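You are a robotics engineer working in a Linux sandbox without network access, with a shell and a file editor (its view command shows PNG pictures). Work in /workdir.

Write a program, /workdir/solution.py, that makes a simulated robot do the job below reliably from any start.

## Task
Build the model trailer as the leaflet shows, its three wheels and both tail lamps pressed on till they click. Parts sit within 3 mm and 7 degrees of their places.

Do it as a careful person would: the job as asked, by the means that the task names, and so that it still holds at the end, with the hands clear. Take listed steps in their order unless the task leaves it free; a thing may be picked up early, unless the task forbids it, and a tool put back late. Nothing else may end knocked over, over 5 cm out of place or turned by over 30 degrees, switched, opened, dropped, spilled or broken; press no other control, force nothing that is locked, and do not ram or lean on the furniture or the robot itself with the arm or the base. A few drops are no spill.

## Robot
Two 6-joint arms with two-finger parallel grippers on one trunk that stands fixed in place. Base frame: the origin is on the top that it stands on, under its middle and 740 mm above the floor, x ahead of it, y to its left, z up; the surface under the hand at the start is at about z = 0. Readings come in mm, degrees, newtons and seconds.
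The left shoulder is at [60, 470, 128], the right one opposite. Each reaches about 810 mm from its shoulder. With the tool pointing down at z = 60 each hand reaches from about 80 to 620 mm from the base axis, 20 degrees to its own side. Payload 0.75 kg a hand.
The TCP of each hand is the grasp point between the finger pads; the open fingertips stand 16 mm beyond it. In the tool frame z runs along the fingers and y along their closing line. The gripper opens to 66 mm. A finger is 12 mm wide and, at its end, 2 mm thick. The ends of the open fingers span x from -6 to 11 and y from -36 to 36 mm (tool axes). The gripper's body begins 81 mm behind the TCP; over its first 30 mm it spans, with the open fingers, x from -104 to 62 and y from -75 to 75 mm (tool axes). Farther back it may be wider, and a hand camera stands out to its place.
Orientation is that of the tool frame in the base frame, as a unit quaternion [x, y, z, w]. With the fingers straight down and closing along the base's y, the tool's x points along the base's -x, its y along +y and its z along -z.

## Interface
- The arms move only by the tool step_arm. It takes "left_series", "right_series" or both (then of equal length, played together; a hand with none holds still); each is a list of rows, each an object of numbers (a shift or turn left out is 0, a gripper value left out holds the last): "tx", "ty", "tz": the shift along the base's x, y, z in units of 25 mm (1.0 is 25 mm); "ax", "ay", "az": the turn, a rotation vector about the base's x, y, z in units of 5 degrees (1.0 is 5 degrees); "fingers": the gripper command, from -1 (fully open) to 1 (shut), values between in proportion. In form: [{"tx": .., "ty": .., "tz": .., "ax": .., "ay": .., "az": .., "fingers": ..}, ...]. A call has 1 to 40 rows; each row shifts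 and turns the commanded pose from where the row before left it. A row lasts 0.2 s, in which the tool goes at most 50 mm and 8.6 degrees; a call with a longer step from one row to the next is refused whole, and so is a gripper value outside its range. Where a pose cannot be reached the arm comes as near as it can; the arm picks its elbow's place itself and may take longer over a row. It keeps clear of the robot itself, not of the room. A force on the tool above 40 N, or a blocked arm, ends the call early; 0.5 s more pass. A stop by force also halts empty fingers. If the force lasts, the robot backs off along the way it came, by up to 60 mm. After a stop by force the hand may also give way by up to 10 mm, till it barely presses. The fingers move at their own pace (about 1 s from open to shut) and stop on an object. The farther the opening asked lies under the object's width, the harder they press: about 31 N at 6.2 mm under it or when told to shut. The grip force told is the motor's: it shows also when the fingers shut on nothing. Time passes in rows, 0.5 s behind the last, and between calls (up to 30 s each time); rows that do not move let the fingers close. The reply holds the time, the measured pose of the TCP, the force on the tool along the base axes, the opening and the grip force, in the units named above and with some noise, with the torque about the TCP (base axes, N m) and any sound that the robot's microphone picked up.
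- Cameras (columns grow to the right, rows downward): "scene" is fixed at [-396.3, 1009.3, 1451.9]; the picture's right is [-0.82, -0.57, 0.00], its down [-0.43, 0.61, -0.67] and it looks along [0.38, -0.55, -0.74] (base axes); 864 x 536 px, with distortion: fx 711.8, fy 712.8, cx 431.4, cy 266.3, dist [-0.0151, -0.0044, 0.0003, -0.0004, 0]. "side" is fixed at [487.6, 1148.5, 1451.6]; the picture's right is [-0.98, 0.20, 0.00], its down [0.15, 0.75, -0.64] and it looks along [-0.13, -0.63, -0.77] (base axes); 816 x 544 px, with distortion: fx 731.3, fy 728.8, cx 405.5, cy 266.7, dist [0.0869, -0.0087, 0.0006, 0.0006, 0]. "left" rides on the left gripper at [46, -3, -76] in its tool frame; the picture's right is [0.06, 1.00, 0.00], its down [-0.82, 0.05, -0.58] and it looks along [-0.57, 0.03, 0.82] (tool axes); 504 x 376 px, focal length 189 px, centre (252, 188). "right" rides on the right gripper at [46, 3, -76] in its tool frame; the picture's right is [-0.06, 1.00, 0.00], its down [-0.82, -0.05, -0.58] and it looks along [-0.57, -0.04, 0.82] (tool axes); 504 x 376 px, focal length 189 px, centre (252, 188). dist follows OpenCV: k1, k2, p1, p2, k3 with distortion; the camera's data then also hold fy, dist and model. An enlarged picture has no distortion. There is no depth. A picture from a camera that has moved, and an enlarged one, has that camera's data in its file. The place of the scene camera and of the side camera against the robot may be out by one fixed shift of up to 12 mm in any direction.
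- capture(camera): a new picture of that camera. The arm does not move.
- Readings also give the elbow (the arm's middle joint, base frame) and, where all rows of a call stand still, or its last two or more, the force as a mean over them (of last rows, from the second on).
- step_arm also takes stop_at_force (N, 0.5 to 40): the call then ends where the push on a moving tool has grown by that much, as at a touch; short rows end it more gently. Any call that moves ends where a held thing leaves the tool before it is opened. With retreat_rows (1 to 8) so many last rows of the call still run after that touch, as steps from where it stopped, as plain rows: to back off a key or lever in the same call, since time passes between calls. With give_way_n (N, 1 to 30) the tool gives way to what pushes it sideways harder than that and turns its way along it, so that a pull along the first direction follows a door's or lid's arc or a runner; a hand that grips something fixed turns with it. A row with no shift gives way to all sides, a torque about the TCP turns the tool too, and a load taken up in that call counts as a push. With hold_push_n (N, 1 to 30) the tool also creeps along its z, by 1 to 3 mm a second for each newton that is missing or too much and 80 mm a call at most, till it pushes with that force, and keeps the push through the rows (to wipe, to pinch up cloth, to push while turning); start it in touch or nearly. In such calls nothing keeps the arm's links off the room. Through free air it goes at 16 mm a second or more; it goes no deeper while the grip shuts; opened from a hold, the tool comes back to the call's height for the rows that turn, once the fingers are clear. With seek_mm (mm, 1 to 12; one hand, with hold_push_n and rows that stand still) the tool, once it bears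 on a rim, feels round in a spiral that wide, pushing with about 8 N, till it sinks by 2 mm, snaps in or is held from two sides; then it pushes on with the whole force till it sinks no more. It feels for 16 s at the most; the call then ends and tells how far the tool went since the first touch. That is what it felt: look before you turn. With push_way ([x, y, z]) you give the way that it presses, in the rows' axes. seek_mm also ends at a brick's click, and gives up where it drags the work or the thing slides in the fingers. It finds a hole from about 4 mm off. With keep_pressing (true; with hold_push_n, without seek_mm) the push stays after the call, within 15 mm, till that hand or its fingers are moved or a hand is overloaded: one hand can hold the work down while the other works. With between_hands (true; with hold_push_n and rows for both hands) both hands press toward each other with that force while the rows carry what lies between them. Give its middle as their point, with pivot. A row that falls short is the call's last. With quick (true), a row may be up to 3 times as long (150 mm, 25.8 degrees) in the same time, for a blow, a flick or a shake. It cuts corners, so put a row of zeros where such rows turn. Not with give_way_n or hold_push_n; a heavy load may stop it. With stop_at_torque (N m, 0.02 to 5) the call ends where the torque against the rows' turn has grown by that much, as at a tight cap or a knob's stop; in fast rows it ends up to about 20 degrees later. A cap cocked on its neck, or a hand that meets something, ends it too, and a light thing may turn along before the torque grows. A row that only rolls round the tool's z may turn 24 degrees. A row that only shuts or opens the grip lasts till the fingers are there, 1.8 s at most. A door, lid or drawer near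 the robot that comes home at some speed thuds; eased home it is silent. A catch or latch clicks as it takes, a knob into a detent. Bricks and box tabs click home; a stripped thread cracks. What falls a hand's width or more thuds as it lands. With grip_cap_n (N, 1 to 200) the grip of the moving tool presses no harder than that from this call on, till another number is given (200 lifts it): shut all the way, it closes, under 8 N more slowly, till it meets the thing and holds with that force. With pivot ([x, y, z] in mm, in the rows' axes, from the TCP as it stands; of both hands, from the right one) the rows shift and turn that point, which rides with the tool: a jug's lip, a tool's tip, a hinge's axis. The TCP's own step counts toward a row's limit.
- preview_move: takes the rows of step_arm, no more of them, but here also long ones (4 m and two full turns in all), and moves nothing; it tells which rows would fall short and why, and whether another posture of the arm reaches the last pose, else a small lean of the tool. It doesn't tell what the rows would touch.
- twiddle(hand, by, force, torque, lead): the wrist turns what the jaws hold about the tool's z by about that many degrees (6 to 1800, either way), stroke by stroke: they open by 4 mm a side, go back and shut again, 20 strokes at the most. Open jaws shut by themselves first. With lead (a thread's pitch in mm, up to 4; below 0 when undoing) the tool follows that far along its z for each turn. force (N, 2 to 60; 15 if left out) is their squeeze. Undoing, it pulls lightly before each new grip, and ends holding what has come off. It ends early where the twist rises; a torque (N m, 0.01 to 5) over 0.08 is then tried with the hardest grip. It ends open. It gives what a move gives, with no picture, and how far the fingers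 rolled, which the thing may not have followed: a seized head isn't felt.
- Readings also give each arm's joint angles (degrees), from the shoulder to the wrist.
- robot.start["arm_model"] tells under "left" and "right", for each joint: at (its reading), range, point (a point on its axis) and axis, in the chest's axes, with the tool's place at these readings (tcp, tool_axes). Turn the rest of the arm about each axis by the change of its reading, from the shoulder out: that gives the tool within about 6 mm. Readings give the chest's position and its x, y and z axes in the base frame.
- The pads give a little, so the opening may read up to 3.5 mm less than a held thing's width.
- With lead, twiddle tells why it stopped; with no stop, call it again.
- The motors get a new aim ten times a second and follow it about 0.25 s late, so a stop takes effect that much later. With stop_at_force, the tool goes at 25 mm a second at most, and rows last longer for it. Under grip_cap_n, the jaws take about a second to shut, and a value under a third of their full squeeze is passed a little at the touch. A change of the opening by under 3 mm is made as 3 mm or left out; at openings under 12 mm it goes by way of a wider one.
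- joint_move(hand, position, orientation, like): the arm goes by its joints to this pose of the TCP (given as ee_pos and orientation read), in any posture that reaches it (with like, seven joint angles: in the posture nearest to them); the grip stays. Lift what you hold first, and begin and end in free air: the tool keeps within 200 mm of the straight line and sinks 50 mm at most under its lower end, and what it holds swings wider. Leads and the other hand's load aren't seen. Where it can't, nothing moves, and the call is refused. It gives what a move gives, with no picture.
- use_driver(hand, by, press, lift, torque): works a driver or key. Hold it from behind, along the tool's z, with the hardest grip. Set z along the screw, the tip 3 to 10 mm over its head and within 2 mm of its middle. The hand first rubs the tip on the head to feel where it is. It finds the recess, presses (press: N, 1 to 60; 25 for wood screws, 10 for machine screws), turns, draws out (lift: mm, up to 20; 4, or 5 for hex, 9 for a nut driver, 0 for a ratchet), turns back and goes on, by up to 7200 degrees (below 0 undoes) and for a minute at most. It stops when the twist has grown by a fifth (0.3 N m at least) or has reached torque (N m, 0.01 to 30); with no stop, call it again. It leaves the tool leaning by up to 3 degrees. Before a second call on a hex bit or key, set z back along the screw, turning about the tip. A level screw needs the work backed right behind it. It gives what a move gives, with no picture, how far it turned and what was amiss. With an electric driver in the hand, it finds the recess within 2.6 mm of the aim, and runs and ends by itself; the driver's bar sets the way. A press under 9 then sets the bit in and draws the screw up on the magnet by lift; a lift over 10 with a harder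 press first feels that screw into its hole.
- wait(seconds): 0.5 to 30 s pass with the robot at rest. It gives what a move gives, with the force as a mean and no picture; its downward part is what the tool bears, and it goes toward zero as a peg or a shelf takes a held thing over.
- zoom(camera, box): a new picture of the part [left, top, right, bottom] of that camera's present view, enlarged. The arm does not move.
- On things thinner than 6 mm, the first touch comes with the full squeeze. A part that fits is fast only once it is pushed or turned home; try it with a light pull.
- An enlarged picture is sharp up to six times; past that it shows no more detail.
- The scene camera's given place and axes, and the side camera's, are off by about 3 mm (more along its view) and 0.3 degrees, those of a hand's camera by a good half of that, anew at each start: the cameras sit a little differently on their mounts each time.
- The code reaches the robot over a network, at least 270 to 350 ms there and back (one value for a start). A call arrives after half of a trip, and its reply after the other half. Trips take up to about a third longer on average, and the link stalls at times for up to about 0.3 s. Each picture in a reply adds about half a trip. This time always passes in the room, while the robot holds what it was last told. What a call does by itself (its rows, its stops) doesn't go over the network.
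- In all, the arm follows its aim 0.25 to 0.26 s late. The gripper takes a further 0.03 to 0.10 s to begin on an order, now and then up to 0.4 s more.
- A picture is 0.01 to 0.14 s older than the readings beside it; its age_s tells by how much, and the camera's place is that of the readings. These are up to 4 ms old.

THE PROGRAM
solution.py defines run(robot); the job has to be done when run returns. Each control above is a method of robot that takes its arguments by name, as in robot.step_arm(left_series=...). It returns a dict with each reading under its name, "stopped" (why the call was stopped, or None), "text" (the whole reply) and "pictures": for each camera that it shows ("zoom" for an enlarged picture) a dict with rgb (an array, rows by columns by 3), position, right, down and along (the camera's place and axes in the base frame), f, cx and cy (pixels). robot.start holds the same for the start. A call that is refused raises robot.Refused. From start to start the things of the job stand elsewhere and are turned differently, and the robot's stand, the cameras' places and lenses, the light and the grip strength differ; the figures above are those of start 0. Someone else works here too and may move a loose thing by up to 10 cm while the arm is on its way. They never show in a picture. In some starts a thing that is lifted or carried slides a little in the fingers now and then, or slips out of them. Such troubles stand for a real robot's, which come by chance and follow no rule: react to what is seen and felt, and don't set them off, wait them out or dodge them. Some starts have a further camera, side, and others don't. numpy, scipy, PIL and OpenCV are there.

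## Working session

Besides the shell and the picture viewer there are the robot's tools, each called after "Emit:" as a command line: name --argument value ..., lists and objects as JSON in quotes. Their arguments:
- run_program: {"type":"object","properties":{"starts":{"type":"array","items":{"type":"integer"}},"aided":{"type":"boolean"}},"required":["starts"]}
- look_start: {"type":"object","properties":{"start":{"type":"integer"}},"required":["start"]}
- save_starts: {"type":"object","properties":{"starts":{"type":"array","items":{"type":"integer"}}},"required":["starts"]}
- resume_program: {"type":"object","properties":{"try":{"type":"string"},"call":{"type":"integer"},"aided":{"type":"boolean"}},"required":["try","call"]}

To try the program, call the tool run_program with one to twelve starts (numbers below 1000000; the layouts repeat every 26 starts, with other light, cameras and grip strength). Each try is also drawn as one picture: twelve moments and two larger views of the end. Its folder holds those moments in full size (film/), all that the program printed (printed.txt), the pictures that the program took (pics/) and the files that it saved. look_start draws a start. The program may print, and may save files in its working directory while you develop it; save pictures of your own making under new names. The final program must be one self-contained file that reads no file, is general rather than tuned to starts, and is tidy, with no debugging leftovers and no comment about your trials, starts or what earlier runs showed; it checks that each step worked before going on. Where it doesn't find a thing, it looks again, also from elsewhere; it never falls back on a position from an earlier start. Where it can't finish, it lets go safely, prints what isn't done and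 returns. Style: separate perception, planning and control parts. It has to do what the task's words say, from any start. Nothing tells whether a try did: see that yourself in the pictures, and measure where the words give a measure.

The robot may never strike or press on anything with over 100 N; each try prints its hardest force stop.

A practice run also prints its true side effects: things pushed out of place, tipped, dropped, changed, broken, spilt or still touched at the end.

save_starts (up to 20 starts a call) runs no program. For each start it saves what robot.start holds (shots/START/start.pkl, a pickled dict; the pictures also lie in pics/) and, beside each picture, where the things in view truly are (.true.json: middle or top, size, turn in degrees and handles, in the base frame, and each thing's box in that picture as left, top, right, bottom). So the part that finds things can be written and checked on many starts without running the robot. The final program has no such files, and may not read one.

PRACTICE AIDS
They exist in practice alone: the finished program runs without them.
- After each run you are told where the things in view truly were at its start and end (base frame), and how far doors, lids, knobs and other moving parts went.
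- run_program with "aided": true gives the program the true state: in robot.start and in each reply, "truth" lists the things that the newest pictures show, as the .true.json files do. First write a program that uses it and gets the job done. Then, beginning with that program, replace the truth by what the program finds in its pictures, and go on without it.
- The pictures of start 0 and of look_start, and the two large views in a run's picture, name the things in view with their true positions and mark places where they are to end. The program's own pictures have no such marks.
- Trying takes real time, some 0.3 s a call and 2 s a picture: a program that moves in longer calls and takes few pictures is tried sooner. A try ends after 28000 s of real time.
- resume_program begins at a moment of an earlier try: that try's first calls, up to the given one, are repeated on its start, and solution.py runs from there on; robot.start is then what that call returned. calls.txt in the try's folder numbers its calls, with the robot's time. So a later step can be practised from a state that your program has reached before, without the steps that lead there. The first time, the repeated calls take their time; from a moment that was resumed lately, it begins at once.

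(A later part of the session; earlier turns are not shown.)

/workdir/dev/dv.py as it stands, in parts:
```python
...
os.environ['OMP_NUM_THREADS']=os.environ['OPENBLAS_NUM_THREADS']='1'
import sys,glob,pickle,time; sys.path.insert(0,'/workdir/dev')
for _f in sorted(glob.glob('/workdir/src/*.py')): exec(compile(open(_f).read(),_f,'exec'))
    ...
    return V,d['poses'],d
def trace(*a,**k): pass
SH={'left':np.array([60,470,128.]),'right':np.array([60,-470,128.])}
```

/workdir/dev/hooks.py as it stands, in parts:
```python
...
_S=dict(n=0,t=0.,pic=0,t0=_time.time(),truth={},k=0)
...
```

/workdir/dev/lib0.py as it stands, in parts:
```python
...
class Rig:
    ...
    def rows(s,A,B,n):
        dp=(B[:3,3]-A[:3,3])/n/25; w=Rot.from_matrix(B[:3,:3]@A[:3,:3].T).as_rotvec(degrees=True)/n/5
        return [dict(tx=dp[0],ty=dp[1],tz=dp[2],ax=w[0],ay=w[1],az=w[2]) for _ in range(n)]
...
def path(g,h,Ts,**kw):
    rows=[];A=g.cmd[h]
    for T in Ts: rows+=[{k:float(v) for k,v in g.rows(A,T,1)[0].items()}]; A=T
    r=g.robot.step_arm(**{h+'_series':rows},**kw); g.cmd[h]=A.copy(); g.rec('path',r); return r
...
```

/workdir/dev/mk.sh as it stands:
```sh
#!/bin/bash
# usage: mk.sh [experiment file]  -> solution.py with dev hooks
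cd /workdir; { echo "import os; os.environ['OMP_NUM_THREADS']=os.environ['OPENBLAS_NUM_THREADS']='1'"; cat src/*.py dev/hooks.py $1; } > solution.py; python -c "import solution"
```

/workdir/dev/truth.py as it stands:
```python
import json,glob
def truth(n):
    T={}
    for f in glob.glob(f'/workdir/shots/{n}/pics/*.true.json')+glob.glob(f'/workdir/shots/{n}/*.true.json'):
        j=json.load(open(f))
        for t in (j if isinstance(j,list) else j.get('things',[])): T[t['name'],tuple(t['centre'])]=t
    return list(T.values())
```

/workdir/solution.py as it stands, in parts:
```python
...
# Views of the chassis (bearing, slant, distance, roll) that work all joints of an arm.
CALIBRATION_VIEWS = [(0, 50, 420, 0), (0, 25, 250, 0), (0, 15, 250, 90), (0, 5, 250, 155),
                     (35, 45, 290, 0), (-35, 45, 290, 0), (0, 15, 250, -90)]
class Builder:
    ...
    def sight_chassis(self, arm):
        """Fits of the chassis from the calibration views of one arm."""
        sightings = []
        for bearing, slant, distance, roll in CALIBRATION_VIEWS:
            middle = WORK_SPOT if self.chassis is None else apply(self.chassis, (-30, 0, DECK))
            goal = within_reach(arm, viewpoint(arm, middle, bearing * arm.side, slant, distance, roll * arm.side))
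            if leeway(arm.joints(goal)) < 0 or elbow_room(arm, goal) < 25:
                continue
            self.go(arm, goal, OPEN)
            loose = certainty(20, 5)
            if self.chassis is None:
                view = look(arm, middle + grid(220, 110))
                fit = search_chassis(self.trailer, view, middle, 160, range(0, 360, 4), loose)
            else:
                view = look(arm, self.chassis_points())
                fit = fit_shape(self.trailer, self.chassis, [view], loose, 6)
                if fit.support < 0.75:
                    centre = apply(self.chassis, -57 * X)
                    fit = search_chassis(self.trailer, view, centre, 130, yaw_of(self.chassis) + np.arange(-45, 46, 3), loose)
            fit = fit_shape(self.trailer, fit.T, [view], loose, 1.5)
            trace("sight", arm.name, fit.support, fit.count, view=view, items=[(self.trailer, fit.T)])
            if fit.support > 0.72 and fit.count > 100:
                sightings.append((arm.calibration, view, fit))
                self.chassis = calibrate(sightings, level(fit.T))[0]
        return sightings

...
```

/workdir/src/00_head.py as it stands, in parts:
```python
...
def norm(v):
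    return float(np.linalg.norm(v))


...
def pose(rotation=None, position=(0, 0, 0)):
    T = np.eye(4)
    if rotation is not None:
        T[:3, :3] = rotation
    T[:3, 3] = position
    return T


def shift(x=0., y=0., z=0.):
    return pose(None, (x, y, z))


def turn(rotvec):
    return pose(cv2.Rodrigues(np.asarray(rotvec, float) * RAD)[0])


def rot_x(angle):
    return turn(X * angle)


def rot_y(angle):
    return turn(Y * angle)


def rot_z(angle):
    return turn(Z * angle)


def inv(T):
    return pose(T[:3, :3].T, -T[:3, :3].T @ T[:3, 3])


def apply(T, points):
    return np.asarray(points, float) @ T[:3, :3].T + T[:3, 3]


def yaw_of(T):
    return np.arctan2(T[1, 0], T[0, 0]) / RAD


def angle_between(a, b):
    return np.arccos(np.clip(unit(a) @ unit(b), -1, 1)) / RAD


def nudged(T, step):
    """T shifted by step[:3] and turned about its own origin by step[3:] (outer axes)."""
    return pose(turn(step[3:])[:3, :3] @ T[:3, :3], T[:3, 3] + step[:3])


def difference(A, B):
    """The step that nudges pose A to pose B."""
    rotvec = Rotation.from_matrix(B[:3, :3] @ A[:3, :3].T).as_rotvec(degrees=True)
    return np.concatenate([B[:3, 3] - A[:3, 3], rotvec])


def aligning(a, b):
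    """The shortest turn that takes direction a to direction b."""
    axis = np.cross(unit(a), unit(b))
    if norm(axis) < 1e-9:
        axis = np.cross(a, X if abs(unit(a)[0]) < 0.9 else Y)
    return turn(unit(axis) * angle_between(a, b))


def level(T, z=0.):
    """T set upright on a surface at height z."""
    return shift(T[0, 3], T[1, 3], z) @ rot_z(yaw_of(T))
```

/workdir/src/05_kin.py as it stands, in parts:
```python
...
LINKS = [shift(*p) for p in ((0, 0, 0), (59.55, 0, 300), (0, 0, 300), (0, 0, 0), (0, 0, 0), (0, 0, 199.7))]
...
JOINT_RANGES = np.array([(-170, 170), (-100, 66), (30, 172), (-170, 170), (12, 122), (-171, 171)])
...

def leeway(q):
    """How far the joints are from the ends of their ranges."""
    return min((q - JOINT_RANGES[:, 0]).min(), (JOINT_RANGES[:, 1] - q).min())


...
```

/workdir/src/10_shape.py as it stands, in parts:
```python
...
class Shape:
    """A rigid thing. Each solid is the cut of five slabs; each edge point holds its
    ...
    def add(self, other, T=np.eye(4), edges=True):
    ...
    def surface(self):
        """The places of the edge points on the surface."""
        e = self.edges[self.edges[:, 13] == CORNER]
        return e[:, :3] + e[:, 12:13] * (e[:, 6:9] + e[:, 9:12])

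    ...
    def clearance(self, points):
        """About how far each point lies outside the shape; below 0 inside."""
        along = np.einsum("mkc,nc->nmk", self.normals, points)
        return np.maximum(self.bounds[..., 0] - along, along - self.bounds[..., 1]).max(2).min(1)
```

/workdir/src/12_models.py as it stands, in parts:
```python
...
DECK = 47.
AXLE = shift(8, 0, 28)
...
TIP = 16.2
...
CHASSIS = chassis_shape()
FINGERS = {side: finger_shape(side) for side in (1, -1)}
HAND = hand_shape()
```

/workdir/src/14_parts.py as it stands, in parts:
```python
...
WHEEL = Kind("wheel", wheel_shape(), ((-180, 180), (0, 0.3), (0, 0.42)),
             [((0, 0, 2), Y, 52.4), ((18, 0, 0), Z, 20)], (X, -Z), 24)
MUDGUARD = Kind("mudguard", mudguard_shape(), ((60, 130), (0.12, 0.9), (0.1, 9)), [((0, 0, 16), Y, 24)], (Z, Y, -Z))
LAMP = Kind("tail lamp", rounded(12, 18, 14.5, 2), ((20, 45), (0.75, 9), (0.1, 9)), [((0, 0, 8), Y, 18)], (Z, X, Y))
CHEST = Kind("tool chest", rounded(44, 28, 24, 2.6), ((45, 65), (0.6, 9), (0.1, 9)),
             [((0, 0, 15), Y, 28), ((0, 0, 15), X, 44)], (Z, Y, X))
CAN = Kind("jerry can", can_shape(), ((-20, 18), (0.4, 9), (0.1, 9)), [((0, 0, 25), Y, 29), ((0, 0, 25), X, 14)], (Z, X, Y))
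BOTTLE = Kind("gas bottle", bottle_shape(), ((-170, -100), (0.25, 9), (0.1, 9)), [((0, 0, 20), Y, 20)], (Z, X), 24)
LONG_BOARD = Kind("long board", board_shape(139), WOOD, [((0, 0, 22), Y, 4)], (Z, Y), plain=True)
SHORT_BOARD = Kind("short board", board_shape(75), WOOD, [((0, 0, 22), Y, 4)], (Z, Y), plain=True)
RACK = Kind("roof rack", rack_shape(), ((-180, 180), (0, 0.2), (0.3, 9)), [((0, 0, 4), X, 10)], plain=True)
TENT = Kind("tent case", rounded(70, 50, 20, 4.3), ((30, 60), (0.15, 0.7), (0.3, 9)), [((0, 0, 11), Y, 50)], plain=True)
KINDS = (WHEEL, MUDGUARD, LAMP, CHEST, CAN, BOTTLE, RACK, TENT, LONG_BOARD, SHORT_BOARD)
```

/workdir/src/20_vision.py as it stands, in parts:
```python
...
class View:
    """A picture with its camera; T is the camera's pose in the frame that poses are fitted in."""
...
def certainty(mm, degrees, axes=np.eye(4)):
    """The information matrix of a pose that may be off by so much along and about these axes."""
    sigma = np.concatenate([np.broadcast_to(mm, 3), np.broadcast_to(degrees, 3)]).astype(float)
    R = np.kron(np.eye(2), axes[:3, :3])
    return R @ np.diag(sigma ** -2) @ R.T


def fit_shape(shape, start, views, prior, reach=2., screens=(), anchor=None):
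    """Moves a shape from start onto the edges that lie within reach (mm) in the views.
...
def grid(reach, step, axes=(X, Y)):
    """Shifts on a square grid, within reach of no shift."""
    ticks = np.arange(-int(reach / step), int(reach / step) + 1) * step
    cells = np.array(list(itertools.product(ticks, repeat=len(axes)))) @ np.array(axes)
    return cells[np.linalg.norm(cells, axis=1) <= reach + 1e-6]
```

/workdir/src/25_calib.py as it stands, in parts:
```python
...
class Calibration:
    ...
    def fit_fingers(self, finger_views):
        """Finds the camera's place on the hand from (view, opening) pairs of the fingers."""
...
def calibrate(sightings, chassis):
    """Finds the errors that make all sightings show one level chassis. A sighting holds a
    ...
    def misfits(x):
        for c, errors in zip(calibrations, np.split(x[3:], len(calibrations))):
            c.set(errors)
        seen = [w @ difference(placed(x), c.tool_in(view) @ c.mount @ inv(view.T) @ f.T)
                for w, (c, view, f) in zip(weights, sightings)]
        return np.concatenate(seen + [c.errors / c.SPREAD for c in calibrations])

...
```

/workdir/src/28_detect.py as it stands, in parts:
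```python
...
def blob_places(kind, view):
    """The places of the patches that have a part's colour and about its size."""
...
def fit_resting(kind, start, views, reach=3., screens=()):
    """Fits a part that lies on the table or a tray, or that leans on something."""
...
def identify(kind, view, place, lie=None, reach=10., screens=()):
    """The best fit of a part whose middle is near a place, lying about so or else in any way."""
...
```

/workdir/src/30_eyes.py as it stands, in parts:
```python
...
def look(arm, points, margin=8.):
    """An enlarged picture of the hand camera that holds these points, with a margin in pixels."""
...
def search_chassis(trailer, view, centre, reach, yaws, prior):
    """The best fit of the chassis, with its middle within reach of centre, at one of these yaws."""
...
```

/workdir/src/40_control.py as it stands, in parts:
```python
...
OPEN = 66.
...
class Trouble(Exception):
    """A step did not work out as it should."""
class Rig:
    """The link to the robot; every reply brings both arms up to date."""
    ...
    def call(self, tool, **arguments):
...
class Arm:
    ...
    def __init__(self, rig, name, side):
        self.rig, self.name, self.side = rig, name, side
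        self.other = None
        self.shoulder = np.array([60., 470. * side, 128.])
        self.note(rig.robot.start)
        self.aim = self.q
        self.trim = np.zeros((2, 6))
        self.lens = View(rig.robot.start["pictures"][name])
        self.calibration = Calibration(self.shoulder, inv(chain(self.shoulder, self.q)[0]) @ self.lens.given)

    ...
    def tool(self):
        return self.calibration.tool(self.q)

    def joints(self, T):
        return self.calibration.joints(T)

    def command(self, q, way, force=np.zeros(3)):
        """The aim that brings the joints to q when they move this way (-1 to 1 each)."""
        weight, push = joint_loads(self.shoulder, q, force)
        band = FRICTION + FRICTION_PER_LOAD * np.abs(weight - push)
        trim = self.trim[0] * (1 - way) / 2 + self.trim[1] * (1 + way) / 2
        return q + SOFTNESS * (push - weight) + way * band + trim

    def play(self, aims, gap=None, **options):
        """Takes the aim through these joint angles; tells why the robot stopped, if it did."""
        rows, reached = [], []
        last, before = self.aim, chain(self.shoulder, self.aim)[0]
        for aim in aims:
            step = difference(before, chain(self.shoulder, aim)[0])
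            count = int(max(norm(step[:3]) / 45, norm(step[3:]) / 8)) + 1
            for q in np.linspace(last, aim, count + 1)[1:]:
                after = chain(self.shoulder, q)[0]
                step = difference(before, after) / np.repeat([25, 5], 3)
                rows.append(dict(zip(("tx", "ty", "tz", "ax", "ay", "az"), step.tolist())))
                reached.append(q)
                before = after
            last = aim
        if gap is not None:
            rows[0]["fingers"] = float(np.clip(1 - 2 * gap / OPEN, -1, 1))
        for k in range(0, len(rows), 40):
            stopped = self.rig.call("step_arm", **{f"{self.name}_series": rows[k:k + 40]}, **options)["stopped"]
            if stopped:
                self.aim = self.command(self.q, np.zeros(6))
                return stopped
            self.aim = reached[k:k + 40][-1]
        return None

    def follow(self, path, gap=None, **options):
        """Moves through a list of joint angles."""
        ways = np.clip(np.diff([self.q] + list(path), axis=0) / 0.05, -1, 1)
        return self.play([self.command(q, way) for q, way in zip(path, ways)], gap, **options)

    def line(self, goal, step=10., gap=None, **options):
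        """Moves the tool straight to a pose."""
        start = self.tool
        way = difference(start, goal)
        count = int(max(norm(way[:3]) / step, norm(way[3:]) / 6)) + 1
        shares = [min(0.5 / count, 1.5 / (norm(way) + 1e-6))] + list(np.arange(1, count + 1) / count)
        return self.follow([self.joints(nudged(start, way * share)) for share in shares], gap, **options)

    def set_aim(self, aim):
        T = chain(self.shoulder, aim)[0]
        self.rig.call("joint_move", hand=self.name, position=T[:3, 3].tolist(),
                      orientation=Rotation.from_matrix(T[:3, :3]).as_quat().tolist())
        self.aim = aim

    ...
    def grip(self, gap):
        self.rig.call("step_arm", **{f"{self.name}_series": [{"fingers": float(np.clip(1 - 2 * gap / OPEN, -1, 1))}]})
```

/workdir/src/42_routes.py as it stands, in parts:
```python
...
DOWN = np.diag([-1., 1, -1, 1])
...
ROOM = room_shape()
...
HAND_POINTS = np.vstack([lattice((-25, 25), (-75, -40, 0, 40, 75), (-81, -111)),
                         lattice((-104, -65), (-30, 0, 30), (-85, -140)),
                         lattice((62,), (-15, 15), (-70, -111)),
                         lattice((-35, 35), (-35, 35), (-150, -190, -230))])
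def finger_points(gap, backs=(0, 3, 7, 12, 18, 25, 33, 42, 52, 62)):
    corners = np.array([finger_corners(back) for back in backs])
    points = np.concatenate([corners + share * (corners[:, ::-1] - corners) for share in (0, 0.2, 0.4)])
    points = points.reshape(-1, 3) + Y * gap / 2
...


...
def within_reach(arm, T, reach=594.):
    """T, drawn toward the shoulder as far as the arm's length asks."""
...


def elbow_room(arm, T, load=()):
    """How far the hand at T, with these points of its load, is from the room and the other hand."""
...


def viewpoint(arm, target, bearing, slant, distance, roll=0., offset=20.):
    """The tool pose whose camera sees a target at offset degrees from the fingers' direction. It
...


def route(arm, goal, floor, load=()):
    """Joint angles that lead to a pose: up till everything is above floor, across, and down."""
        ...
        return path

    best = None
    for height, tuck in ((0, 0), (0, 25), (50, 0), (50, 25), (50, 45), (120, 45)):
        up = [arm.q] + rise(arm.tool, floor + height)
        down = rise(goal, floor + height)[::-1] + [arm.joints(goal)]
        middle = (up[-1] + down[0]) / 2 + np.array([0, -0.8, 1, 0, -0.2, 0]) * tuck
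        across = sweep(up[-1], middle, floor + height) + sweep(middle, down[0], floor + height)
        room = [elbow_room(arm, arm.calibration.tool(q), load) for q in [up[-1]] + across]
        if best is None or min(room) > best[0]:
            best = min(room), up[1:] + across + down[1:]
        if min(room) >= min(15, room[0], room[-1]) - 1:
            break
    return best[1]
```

View /tmp/v.png

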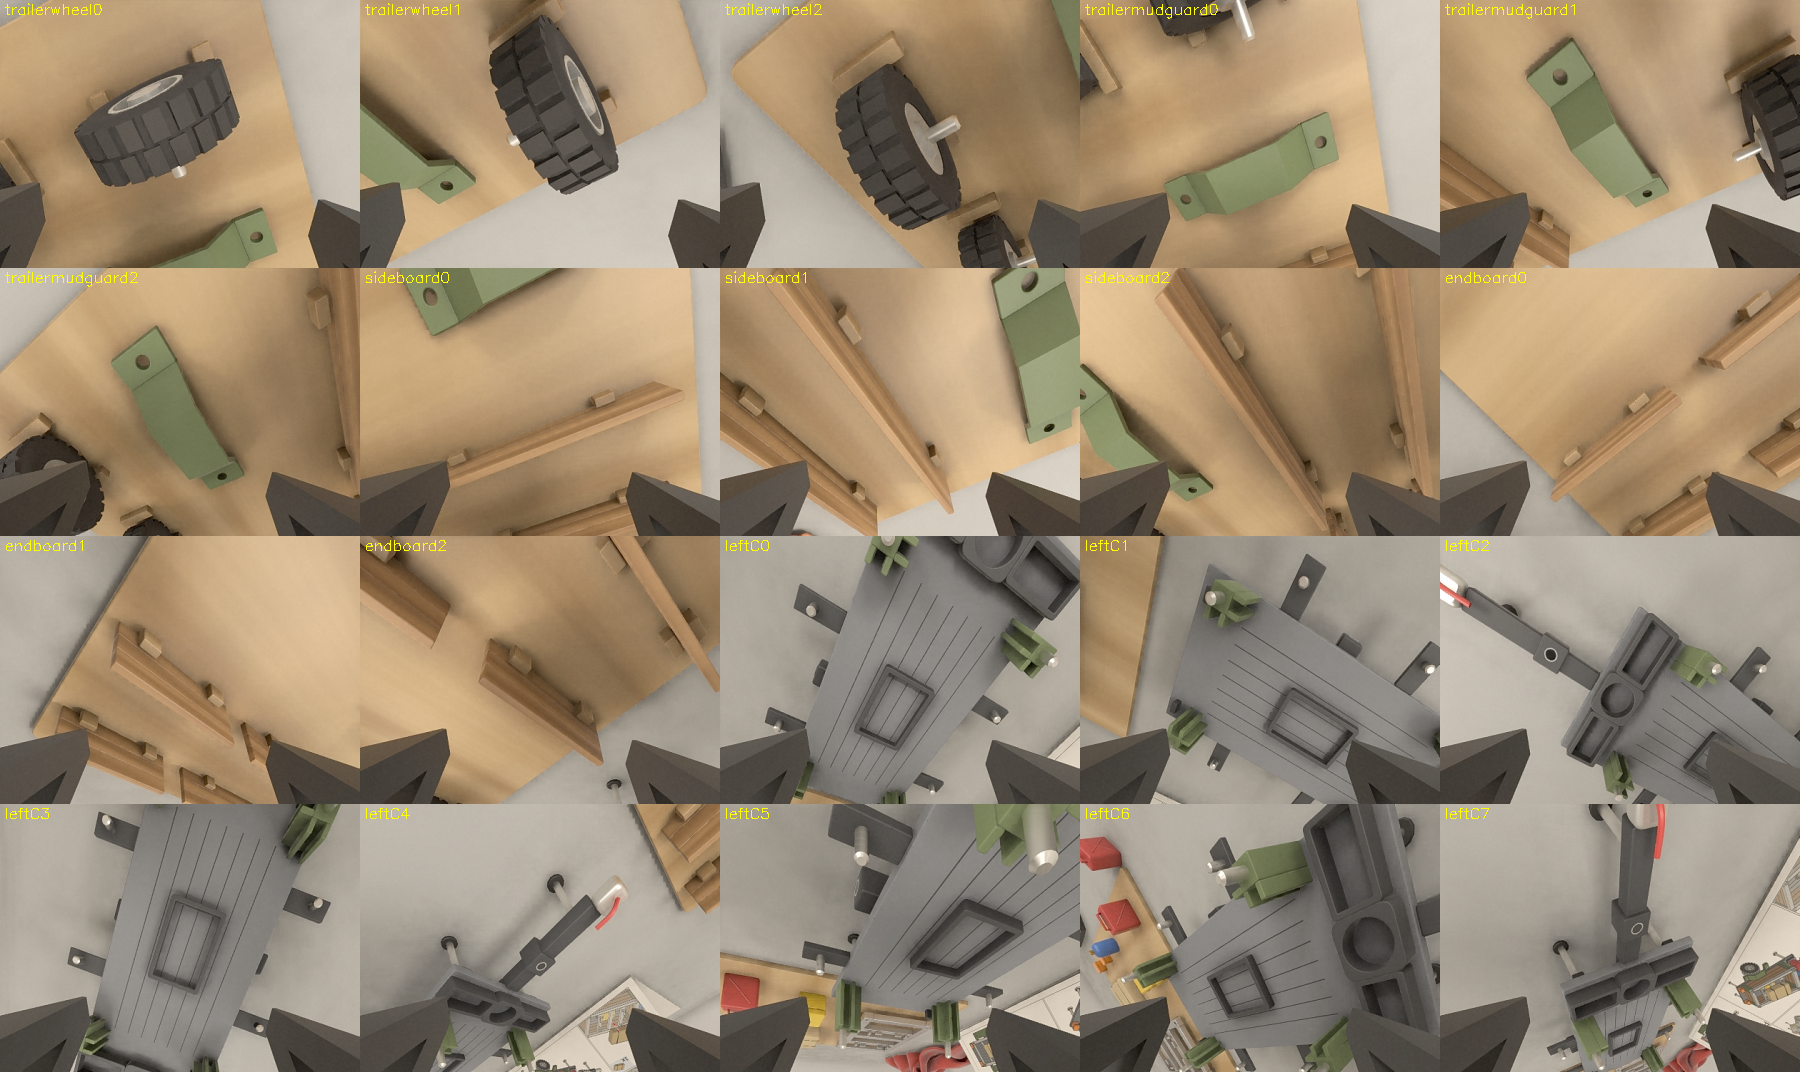

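```bash
cd /workdir && python - <<'E'
import re
def sub(f,a,b):
    s=open(f).read(); assert a in s,(f,a); open(f,'w').write(s.replace(a,b,1))
sub('src/05_kin.py','''def leeway(q):
    """How far the joints are from the ends of their ranges."""
    return min((q - JOINT_RANGES[:, 0]).min(), (JOINT_RANGES[:, 1] - q).min())
''','''def leeway(shoulder, q):
    """About how far the joints may turn till one is at its end or the elbow is beyond the table."""
    x, y, _ = shoulder + apply(rot_z(q[0]) @ rot_y(q[1]), LINKS[1][:3, 3])
    return min((q - JOINT_RANGES[:, 0]).min(), (JOINT_RANGES[:, 1] - q).min(), (535 - abs(y)) / 5, (x + 80) / 5)
''')
sub('src/60_job.py','leeway(arm.joints(goal))','leeway(arm.shoulder, arm.joints(goal))')
sub('src/60_job.py','[(0, 50, 420, 0),','[(0, 42, 370, 0),')
sub('src/42_routes.py','room = [elbow_room(arm, arm.calibration.tool(q), load) for q in [up[-1]] + across]',
 'room = [min(elbow_room(arm, arm.calibration.tool(q), load), 15 + 5 * leeway(arm.shoulder, q))\n                for q in [up[-1]] + across]')
sub('src/40_control.py','        self.other = None\n','        self.other = self.held = None\n')
sub('src/40_control.py','''    def follow(self, path, gap=None, **options):
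        """Moves through a list of joint angles."""
        ways = np.clip(np.diff([self.q] + list(path), axis=0) / 0.05, -1, 1)
        return self.play([self.command(q, way) for q, way in zip(path, ways)], gap, **options)
''','''    def follow(self, path, gap=None, rest=1, **options):
        """Moves through a list of joint angles, and rests there for some rows."""
        ways = np.clip(np.diff([self.q] + list(path), axis=0) / 0.02, -1, 1)
        aims = [self.command(q, way) for q, way in zip(path, ways)]
        start = self.q
        stopped = self.play(aims + aims[-1:] * rest, gap, **options)
        record(self.name, start, path, ways, self.aim, self.q, stopped, options)
        return stopped
''')
sub('src/40_control.py','''                step = difference(before, after) / np.repeat([25, 5], 3)''','''                step = np.round(difference(before, after) / np.repeat([25, 5], 3), 6)''')
sub('src/14_parts.py','[((0, 0, 2), Y, 52.4), ((18, 0, 0), Z, 20)]','[((0, 0, 0), Y, 52.4), ((17, 0, 0), Z, 20)]')
sub('src/14_parts.py','[((0, 0, 8), Y, 18)]','[((0, 0, 9), Y, 18)]')
E
cat > src/44_grasps.py <<'E'
# =============================================================================
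# Planning: where the parts go and how to hold them
# =============================================================================

PINCH = np.array([3., 0., 11.])


class Seat:
    """A part's place in the chassis frame; it slides there along its own -z, over this depth."""

    def __init__(self, name, kind, T, depth, clicks=False):
        self.name, self.kind, self.T, self.depth, self.clicks = name, kind, T, depth, clicks
        self.sideways = abs(T[2, 2]) < 0.5


SIDES = (("left", -1), ("right", 1))
LEAFLET = [
    *[Seat(f"{n} wheel", WHEEL, AXLE @ rot_x(-90 * s) @ shift(z=64), 11, True) for n, s in SIDES],
    *[Seat(f"{n} mudguard", MUDGUARD, shift(8, 64 * s, 45), 10) for n, s in SIDES],
    *[Seat(f"{n} tail lamp", LAMP, shift(89, 36 * s, DECK), 8, True) for n, s in SIDES],
    Seat("tool chest", CHEST, shift(z=DECK), 6),
    *[Seat(f"{n} jerry can", CAN, shift(-99, 30.5 * s, DECK), 10) for n, s in SIDES],
    Seat("gas bottle", BOTTLE, shift(-99, 0, DECK), 10),
    Seat("spare wheel", WHEEL, shift(-144, 0, 57), 11, True),
    *[Seat(f"{n} side board", LONG_BOARD, shift(0, 43 * s, DECK), 32) for n, s in SIDES],
    *[Seat(f"{n} end board", SHORT_BOARD, shift(75 * s, 0, DECK) @ rot_z(90), 32) for n, s in (("front", -1), ("rear", 1))],
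    Seat("roof rack", RACK, shift(z=79), 12),
    Seat("tent case", TENT, shift(z=87), 5),
]


class Part:
    """A part with its pose: on the table, or in the tool frame while it is held."""

    def __init__(self, kind, T):
        self.kind, self.T = kind, T

    @property
    def middle(self):
        return apply(self.T, self.kind.middle)

    @property
    def points(self):
        return apply(self.T, self.kind.points[::len(self.kind.points) // 60 + 1])


class Grasp:
    """A way to hold a part; T is the tool's pose in the part's frame."""

    def __init__(self, point, closing, approach, width):
        self.point, self.width = np.array(point, float), width
        self.T = pose(np.array([np.cross(closing, approach), closing, approach]).T, point) @ shift(*-PINCH)

    def centred(self, H):
        """A part's pose in the tool frame after the fingers have shut on it."""
        point = apply(H, self.point)
        return shift(*point * (1, 0, 1)) @ aligning(H[:3, :3] @ self.T[:3, 1], Y) @ shift(*-point) @ H


def grasps_of(kind):
    for point, axis, width in kind.grips:
        first, angles = (-X, [0]) if axis[2] else (-Z, np.arange(-180, 180, 7.5))
        for angle, flip in itertools.product(angles, (1, -1)):
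            grasp = Grasp(point, flip * axis, turn(axis * angle)[:3, :3] @ first, width)
            if apply(inv(grasp.T), kind.points)[:, 2].min() > -50:
                yield grasp


def hand_room(T, gap, obstacles):
    """How far a hand at T is from obstacles, each a shape with its pose; the body counts as nearer."""
    fingers, room = finger_points(gap), 30.
    for shape, U in obstacles:
        to_shape = inv(U) @ T
        points = apply(inv(to_shape), shape.edges[:, :3])
        near = (np.abs(points[:, :2]) < (130, 100)).all(1) & (points[:, 2] < TIP + 20)
        if near.any():
            points, rounding = points[near], shape.edges[near, 12]
            points[:, 1] = np.abs(points[:, 1])
            room = min(room, shape.clearance(apply(to_shape, fingers)).min(),
                       (FINGERS[1].clearance(points - Y * gap / 2) - rounding).min(), HAND.clearance(points).min() - 12)
    return room


def ease(arm, T, gap, obstacles, floor, ways):
    """How well a hand can stand at T and move off by each of these shifts; below 0 it cannot."""
    slant = angle_between(T[:3, 2], -Z)
    if slant > 65:
        return -100.
    poses = [T] + [shift(*way) @ T for way in ways]
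    margin = min(leeway(arm.shoulder, arm.joints(U)) for U in poses) / 2
    margin = min(margin, 4 * (apply(T, finger_points(gap))[:, 2].min() - floor), apply(T, HAND_POINTS)[:, 2].min() - floor - 15)
    if margin > 0:
        margin = min(margin, min(ROOM.clearance(apply(U, HAND_POINTS)).min() for U in poses) / 3 - 3,
                     hand_room(T, gap, obstacles))
    return margin if margin <= 0 else 10 + min(margin, 3) + 0.1 * min(margin, 8) - (slant / 30) ** 2


E
cat > src/50_handling.py <<'E'
E
cat > src/60_job.py <<'E'
# =============================================================================
# The job
# =============================================================================

WORK_SPOT = np.array([290., 0., DECK])
# Views of the chassis (bearing, slant, distance, roll) that work all joints of an arm.
CALIBRATION_VIEWS = [(0, 42, 370, 0), (0, 25, 250, 0), (0, 15, 250, 90), (0, 5, 250, 155),
                     (35, 45, 290, 0), (-35, 45, 290, 0), (0, 15, 250, -90)]


class Builder:
    def __init__(self, robot):
        self.rig = Rig(robot)
        self.trailer = Shape().add(CHASSIS)
        self.chassis = None
        self.loose = []

    def go(self, arm, goal, gap=None, floor=115.):
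        load = [arm.held.points] if arm.held else []
        self.check(arm, arm.follow(route(arm, goal, floor, load), gap))

    @staticmethod
    def check(arm, stopped):
        if stopped:
            raise Trouble(f"the {arm.name} arm stopped: {stopped}")

    def park(self, arm):
        self.go(arm, shift(300, 400 * arm.side, 220) @ DOWN)

    def watch(self, arm, point):
        goal = viewpoint(arm, point, 0, 56, 270, offset=8)
        if norm(difference(arm.tool, goal)) > 25:
            self.go(arm, goal, OPEN, 90)

    def chassis_points(self):
        return apply(self.chassis, CHASSIS.surface()[::20])

    def measure_fingers(self, arm):
        views = []
        for gap in (OPEN, 20.):
            arm.grip(gap)
            views.append((look(arm, apply(arm.tool, finger_points(OPEN, (0, 10)))), gap))
        arm.grip(OPEN)
        return arm.calibration.fit_fingers(views)

    def sight_chassis(self, arm):
        """Fits of the chassis from the calibration views of one arm."""
        sightings = []
        for bearing, slant, distance, roll in CALIBRATION_VIEWS:
            middle = WORK_SPOT if self.chassis is None else apply(self.chassis, (-30, 0, DECK))
            goal = within_reach(arm, viewpoint(arm, middle, bearing * arm.side, slant, distance, roll * arm.side))
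            if leeway(arm.shoulder, arm.joints(goal)) < 0 or elbow_room(arm, goal) < 25:
                continue
            self.go(arm, goal, OPEN)
            loose = certainty(20, 5)
            if self.chassis is None:
                view = look(arm, middle + grid(220, 110))
                fit = search_chassis(self.trailer, view, middle, 160, range(0, 360, 4), loose)
            else:
                view = look(arm, self.chassis_points())
                fit = fit_shape(self.trailer, self.chassis, [view], loose, 6)
                if fit.support < 0.75:
                    centre = apply(self.chassis, -57 * X)
                    fit = search_chassis(self.trailer, view, centre, 130, yaw_of(self.chassis) + np.arange(-45, 46, 3), loose)
            fit = fit_shape(self.trailer, fit.T, [view], loose, 1.5)
            trace("sight", arm.name, fit.support, fit.count, view=view, items=[(self.trailer, fit.T)])
            if fit.support > 0.72 and fit.count > 100:
                sightings.append((arm.calibration, view, fit))
                self.chassis = calibrate(sightings, level(fit.T))[0]
        return sightings

    def calibrate_arms(self):
        for _ in range(3):
            sightings = []
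            for arm in self.rig.arms:
                self.park(arm.other)
                self.park(arm)
                ok = self.measure_fingers(arm)
                trace("fingers", ok, arm.calibration.camera_shift)
                sightings += self.sight_chassis(arm)
            self.chassis, misfits = calibrate(sightings, self.chassis)
            trace("calibrated", misfits, self.chassis[:2, 3], yaw_of(self.chassis), *[a.calibration.errors for a in self.rig.arms])
            if misfits.max() < 8:
                return

    def held_screens(self):
        return [(a.held.kind.shape, a.tool @ a.held.T, 1.5) for a in self.rig.arms if a.held]

    def track_chassis(self, arm):
        """Finds the chassis anew in a picture of this arm."""
        view = look(arm, self.chassis_points())
        prior = certainty((20, 20, 0.7), (0.15, 0.15, 10))
        fit = fit_shape(self.trailer, self.chassis, [view], prior, 4, self.held_screens())
        if fit.support < 0.75:
            centre = apply(self.chassis, (-57, 0, DECK))
            view = look(arm, centre + grid(220, 110))
            fit = search_chassis(self.trailer, view, centre, 130, yaw_of(self.chassis) + np.arange(-45, 46, 3), prior)
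        trace("track", arm.name, fit.support, difference(self.chassis, fit.T), view=view, items=[(self.trailer, fit.T)])
        if fit.support < 0.65:
            raise Trouble("the chassis was not seen")
        self.chassis = level(fit.T)
        return fit.T

    def plan(self, arm, part, seat):
        """The best grasp, with the symmetries of the part where it lies and in its seat."""
        others = [(p.kind.shape, p.T) for p in self.loose if p is not part and norm(p.middle - part.middle) < 220]
        trailer = [(self.trailer, self.chassis)]
        floor = part.points[:, 2].min()
        plans = []
        for grasp in grasps_of(part.kind):
            def at_seat(S):
                T = self.chassis @ seat.T @ S
                out = T[:3, 2] * (seat.depth + 8)
                return ease(arm, T @ grasp.T, grasp.width + 5, trailer, 0, [out, out + 40 * Z])

            def at_pick(S):
                T = part.T @ S @ grasp.T
                return ease(arm, T, min(OPEN, grasp.width + 10), others + trailer, floor, [-45 * T[:3, 2], 40 * Z])

            a, pick = max((at_pick(S), k) for k, S in enumerate(part.kind.symmetries))
            if a > 0:
                b, place = max((at_seat(S), k) for k, S in enumerate(part.kind.symmetries))
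                if b > 0:
                    plans.append((a + b, grasp, part.kind.symmetries[pick], part.kind.symmetries[place]))
        if not plans:
            raise Trouble(f"no grasp takes the {part.kind.name} to its place")
        return max(plans, key=lambda p: p[0])[1:]

    def pick(self, arm, part, grasp):
        self.go(arm, part.T @ grasp.T @ shift(z=-45), OPEN)
        view = look(arm, np.vstack([part.points + 6 * d for d in (X, -X, Y, -Y)]))
        screens = [(p.kind.shape, p.T, 0.5) for p in self.loose if p is not part and norm(p.middle - part.middle) < 150]
        fit = fit_resting(part.kind, part.T, [view], 3, screens)
        trace("pick", part.kind.name, fit.support, difference(part.T, fit.T), view=view, items=[(part.kind.shape, fit.T)])
        part.T = fit.T
        arm.grip(min(OPEN, grasp.width + 10))
        self.check(arm, arm.line(part.T @ grasp.T @ shift(z=-22)))
        self.check(arm, arm.line(part.T @ grasp.T, 5))
        before = arm.tool
        arm.grip(0)
        trace("gripped", arm.gap, grasp.width, "miss", difference(before, part.T @ grasp.T), "moved", difference(before, arm.tool))
        if not -5 < arm.gap - grasp.width < 2.5:
            raise Trouble("the grip missed")
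        arm.held = Part(part.kind, grasp.centred(inv(arm.tool) @ part.T))
        arm.held.grasp = grasp
        if part in self.loose:
            self.loose.remove(part)
        self.check(arm, arm.line(shift(z=25) @ arm.tool, 6))

    def gauge(self, arm, seat):
        """Measures the held part against the chassis with both cameras; gives the chassis as this arm sees it."""
        held = arm.held
        points = np.vstack([apply(arm.tool, held.points), apply(self.chassis, seat.T[:3, 3] + grid(35, 35))])
        views, frames = [], []
        for a, prior, reach in ((arm.other, certainty((5, 5, 0.7), (0.15, 0.15, 3)), 3), (arm, certainty(0.7, 0.2), 1.5)):
            view = look(a, points if a is arm else np.vstack([points, apply(self.chassis, grid(90, 90) + DECK * Z)]))
            fit = fit_shape(self.trailer, self.chassis, [view], prior, reach, self.held_screens())
            frames.append(fit)
            if a is not arm:
                moved = difference(self.chassis, fit.T)
                self.chassis = level(fit.T)
            views.append(view)
        chassis = frames[1].T
        match = chassis @ inv(frames[0].T)
        views[0] = views[0].moved(match @ views[0].T)
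        screens = [(self.trailer, chassis, 0.)]
        start = arm.tool @ held.T
        prior = certainty((2, 0.7, 2), (1, 4, 1), arm.tool)
        fit = fit_shape(held.kind.shape, start, views, prior, 2.5, screens)
        mono = fit_shape(held.kind.shape, start, views[1:], prior, 2.5, screens)
        trace("gauge", np.array([f.support for f in frames + [fit]]), "chassis", moved[[0, 1, 5]], "cams", difference(frames[0].T, chassis),
              "\n     inhand", difference(held.T, inv(arm.tool) @ fit.T), "mono", difference(fit.T, mono.T), "off", self.offset(seat, inv(chassis) @ fit.T),
              views=views, items=[(self.trailer, chassis), (held.kind.shape, fit.T)])
        held.T = inv(arm.tool) @ fit.T
        return chassis

    @staticmethod
    def offset(seat, P):
        """How far a part at P, in the chassis frame, is off its seat, in the seat's axes."""
        return min((difference(np.eye(4), inv(seat.T) @ P @ S) for S in seat.kind.symmetries), key=lambda d: norm(d[3:]))


E
cat >> dev/hooks.py <<'E'
def record(*a):
    with open('moves.pkl','ab') as f: _pickle.dump((_S['n'],)+a,f)
class _P(_pickle.Pickler):
    def persistent_id(self,o):
        if isinstance(o,Kind): return ('kind',o.name)
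        if isinstance(o,Seat) and o in LEAFLET: return ('seat',o.name)
        if isinstance(o,type) and o.__name__ in globals() and globals()[o.__name__] is o and o.__module__==__name__: return ('class',o.__name__)
        if o is _S.get('robot'): return ('robot','')
class _U(_pickle.Unpickler):
    def persistent_load(self,p):
        if p[0]=='kind': return [k for k in globals().values() if isinstance(k,Kind) and k.name==p[1]][0]
        if p[0]=='seat': return [k for k in LEAFLET if k.name==p[1]][0]
        return globals()[p[1]] if p[0]=='class' else _S.get('robot')
def checkpoint(b,name):
    _S['robot']=b.rig.robot; _os.makedirs('cp',exist_ok=True)
    _S.setdefault('fixed',{c:View(p) for c,p in b.rig.robot.start.get('pictures',{}).items() if c in('side','scene')})
    for v in list(_S['fixed'].values())+[a.lens for a in b.rig.arms]: v.rgb=v.smooth=v.tones=None
    with open(f"cp/{_S['n']}.pkl",'wb') as f: _P(f).dump((b,{k:_S[k] for k in('n','t','fixed','truth')}))
    trace('CHECKPOINT',name)
def restore(robot,run,n):
    _S['robot']=robot
    b,s=_U(open(f'/workdir/runs/{run}/cp/{n}.pkl','rb')).load(); _S.update(s); return b
_NAMES={'wheel':'trailer wheel','mudguard':'trailer mudguard','tool chest':'model tool chest','jerry can':'jerry can','gas bottle':'model gas bottle','long board':'long side board','short board':'short end board','roof rack':'roof rack','tent case':'roof tent case'}
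E
sed -i 's/^def trace(\*a,\*\*k): pass/exec(open("\/workdir\/dev\/hooks.py").read().split("def record")[1].split("\\n",2)[2]); _S={}\ndef trace(*a,**k): pass\ndef record(*a): pass/; s/^import sys,glob,pickle,time;/import sys,glob,pickle,time,pickle as _pickle;/' dev/dv.py
python - <<'E'
import sys; sys.path.insert(0,'/workdir/dev')
from truth import truth
for n in (6,7,10,16):
    print(n,[(t['name'].split()[-1][:4],*[int(c) for c in t['centre']],t['yaw']) for t in truth(n)])
E
ls shots/{6,7,10,16}/pics | grep side.png; head -3 runs/009_start3/calls.txt | cut -c1-200; tail -2 runs/009_start3/calls.txt | cut -c1-200;  tail -1 runs/009_start3/out.txt | cut -c1-100; grep trim runs/009_start3/out.txt | cut -c1-50
```

```text
6 [('chas', 298, -15, 46, -162.0), ('mudg', 300, 372, 15, -90.0), ('boar', 370, 350, 22, -90.0), ('boar', 370, 224, 22, -90.0), ('can', 220, -230, 26, -90.0), ('mudg', 162, 350, 9, -88.0), ('boar', 430, 350, 22, -90.0), ('boar', 430, 224, 22, -90.0), ('can', 162, -206, 20, -149.0), ('bott', 220, -332, 25, -90.0), ('ches', 285, -260, 18, -90.0), ('rack', 395, -330, 21, -90.0), ('case', 285, -380, 16, -90.0), ('whee', 235, 393, 32, -90.0), ('whee', 235, 308, 32, -90.0), ('whee', 235, 223, 32, -90.0)]
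7 [('chas', 296, 33, 46, -160.0), ('mudg', 300, 372, 15, -90.0), ('boar', 370, 350, 22, -90.0), ('boar', 370, 224, 22, -90.0), ('can', 220, -230, 26, -90.0), ('mudg', 171, 301, 12, -93.0), ('boar', 430, 350, 22, -90.0), ('boar', 430, 224, 22, -90.0), ('can', 143, -232, 20, 18.0), ('bott', 220, -332, 25, -90.0), ('ches', 285, -260, 18, -90.0), ('rack', 395, -330, 21, -90.0), ('case', 285, -380, 16, -90.0), ('whee', 236, 393, 32, -90.0), ('whee', 236, 308, 32, -90.0), ('whee', 236, 223, 32, -90.0)]
10 [('chas', 310, -23, 46, 151.0), ('mudg', 300, 372, 15, -90.0), ('boar', 370, 350, 22, -90.0), ('boar', 370, 224, 22, -90.0), ('can', 210, -240, 26, -84.0), ('mudg', 157, 232, 13, 154.0), ('boar', 430, 350, 22, -90.0), ('boar', 430, 224, 22, -90.0), ('can', 215, -289, 26, -84.0), ('bott', 143, -320, 19, 44.0), ('ches', 278, -263, 18, -84.0), ('rack', 394, -322, 21, -84.0), ('case', 290, -382, 16, -84.0), ('whee', 235, 393, 32, -90.0), ('whee', 235, 308, 32, -90.0), ('whee', 235, 223, 32, -90.0)]
16 [('chas', 303, 35, 46, -162.0), ('mudg', 300, 372, 15, -90.0), ('boar', 370, 350, 22, -90.0), ('boar', 370, 224, 22, -90.0), ('can', 219, -205, 26, -21.0), ('mudg', 300, 248, 15, -90.0), ('boar', 430, 350, 22, -90.0), ('boar', 430, 224, 22, -90.0), ('can', 149, -285, 20, -179.0), ('bott', 220, -332, 25, -90.0), ('ches', 285, -260, 18, -90.0), ('rack', 395, -330, 21, -90.0), ('case', 285, -380, 16, -90.0), ('whee', 235, 393, 32, -90.0), ('whee', 235, 308, 32, -90.0), ('whee', 235, 223, 32, -90.0)]
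000_side.png
000_side.png
000_side.png
000_side.png
1 2.0 s step_arm
2 4.1 s step_arm
3 5.2 s step_arm
128 219.4 s joint_move
129 223.4 s step_arm
#129 223s TEXT None left joints allow a turn about the tool's z of: [190.0, -160.0]
#128 219s trim [[ 0.03  0.06 -0.    0.17  0.06  0.
```

```bash
cd /workdir && python - <<'E'
def sub(f,a,b):
    s=open(f).read(); assert a in s,(f,a); open(f,'w').write(s.replace(a,b,1))
s=open('src/40_control.py').read()
a=s.index('    def line(self'); b=s.index('    def set_aim')
s=s[:a]+'''    def line(self, *goals, step=10., **options):
        """Moves the tool straight from pose to pose, by so many mm a row."""
        path = []
        for start, goal in zip((self.tool, *goals), goals):
            way = difference(start, goal)
            count = int(max(norm(way[:3]) / step, norm(way[3:]) / 6)) + 1
            shares = [min(0.5 / count, 1.5 / (norm(way) + 1e-6))] + list(np.arange(1, count + 1) / count)
            path += [self.joints(nudged(start, way * share)) for share in shares]
        return self.follow(path, **options)

'''+s[b:]
open('src/40_control.py','w').write(s)
sub('src/60_job.py','grasp.T, 5))','grasp.T, step=5))')
sub('src/60_job.py','arm.tool, 6))','arm.tool, step=6))')
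E
cat > dev/sub.py <<'E'
def sub(f,a,b):
    import glob; f=glob.glob(f'/workdir/src/{f}*')[0] if '/' not in f else f
    s=open(f).read(); assert s.count(a)>=1,(f,a); assert s.count(a)==1,('many',f,a); open(f,'w').write(s.replace(a,b,1))
def cut(f,a,b,new):
    import glob; f=glob.glob(f'/workdir/src/{f}*')[0] if '/' not in f else f
    s=open(f).read(); i=s.index(a); j=s.index(b,i+1) if b else len(s); open(f,'w').write(s[:i]+new+s[j:])
E
cat > /tmp/xf.py <<'E'
def start_no(): return int(_os.getcwd().split('start')[-1].split('_')[0])
def find_by_truth(b):
    import sys; sys.path.insert(0,'/workdir/dev'); from truth import truth
    tr=truth(start_no()%26)
    for arm in b.rig.arms[::-1]:
        g=shift(270,300*arm.side,0)@DOWN@shift(z=-300)@rot_y(14)@shift(*-arm.calibration.mount[:3,3])
        b.go(arm,g); v=look(arm,apply(arm.tool@arm.calibration.mount,[(-60,-95,100),(60,-10,100)])); trace('survey',view=v)
        for kind in KINDS:
            if kind is LAMP: spots=[(p,None) for p,_ in blob_places(kind,v)] if arm.side<0 else []
            else: spots=[(np.array(t['centre'],float),rot_z(t['yaw']) if kind.plain else None) for t in tr if _NAMES[kind.name] in t['name'] and t['centre'][1]*arm.side>0]
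            for p,lie in spots:
                z=look(arm,p+grid(kind.radius+12,kind.radius+12)); s,f=identify(kind,z,p,lie)
                trace('found',kind.name,s,apply(f.T,kind.middle)-p,f.T[2,:3],view=z,items=[(kind.shape,f.T)])
                if s>0.5 or kind is not LAMP: b.loose.append(Part(kind,f.T))
def simple_place(b,arm,seat,S):
    def goal(ch,out): return ch@seat.T@S@shift(z=out)@inv(arm.held.T)
    b.go(arm,shift(z=35)@goal(b.chassis,seat.depth+8))
    b.track_chassis(arm.other)
    b.check(arm,arm.line(goal(b.chassis,seat.depth+8),step=7))
    for k in range(4):
        ch=b.gauge(arm,seat)
        b.check(arm,arm.line(goal(ch,seat.depth+3),goal(ch,max(seat.depth-8,-1)),step=2.5))
        trace('down',difference(goal(ch,0),arm.tool),arm.force)
        ch=b.gauge(arm,seat); off=b.offset(seat,inv(ch)@arm.tool@arm.held.T)
        if off[2]<seat.depth-2.5: break
        b.check(arm,arm.line(goal(ch,seat.depth+8),step=4))
    if seat.clicks:
        for push in (8,14,20,26):
            c=b.rig.clicks; t=arm.tool
            r=b.rig.call('step_arm',**{arm.name+'_series':[{}]*8},hold_push_n=push,push_way=[0,0,-1]); arm.aim=arm.command(arm.q,np.zeros(6))
            trace('push',push,difference(t,arm.tool),arm.force,arm.gap)
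            if b.rig.clicks>c: break
        arm.set_aim(arm.aim)
    else: b.check(arm,arm.line(goal(ch,-2),step=4))
    ch=b.gauge(arm,seat)
    w=arm.held.grasp.width; T=arm.tool@arm.held.T; arm.held=None; arm.grip(w+6)
    b.check(arm,arm.line(arm.tool@shift(z=-35),step=6)); arm.grip(OPEN)
    v=look(arm,np.vstack([apply(T,seat.kind.points),T[:3,3]+grid(40,40)]))
    f=fit_shape(b.trailer,ch,[v],certainty((5,5,.7),(.2,.2,3)),3,[(seat.kind.shape,T,1.5)])
    g=fit_shape(seat.kind.shape,f.T@seat.T,[v],certainty(2,3),2.5,[(b.trailer,f.T,0)])
    trace('PLACED',seat.name,f.support,g.support,b.offset(seat,inv(f.T)@g.T),view=v,items=[(b.trailer,f.T),(seat.kind.shape,g.T)])
    b.trailer.add(seat.kind.shape,seat.T,False)
def do(b,seat,place=simple_place):
    parts=[p for p in b.loose if p.kind is seat.kind]
    part=min(parts,key=lambda p:abs(p.middle[1])); arm=b.rig.left if part.middle[1]>0 else b.rig.right
    try:
        b.watch(arm.other,apply(b.chassis,seat.T[:3,3]))
        grasp,A,S=b.plan(arm,part,seat); part.T=part.T@A
        trace('=== plan',seat.name,grasp.T[:3,2],grasp.width)
        b.pick(arm,part,grasp); checkpoint(b,'holding '+seat.name)
        place(b,arm,seat,S)
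    except Trouble as e:
        trace('TROUBLE',e); arm.held=None; arm.grip(OPEN); arm.line(shift(z=40)@arm.tool)
E
cat /tmp/xf.py - > /tmp/x2.py <<'E'
def run(robot):
    b=Builder(robot); b.calibrate_arms(); find_by_truth(b); checkpoint(b,'found')
    for k in (2,4,6,7,9,10,11,13,15,16):
        try: do(b,LEAFLET[k])
        except Exception: trace(_tb.format_exc())
E
dev/mk.sh /tmp/x2.py
```

```text
(no output)
```

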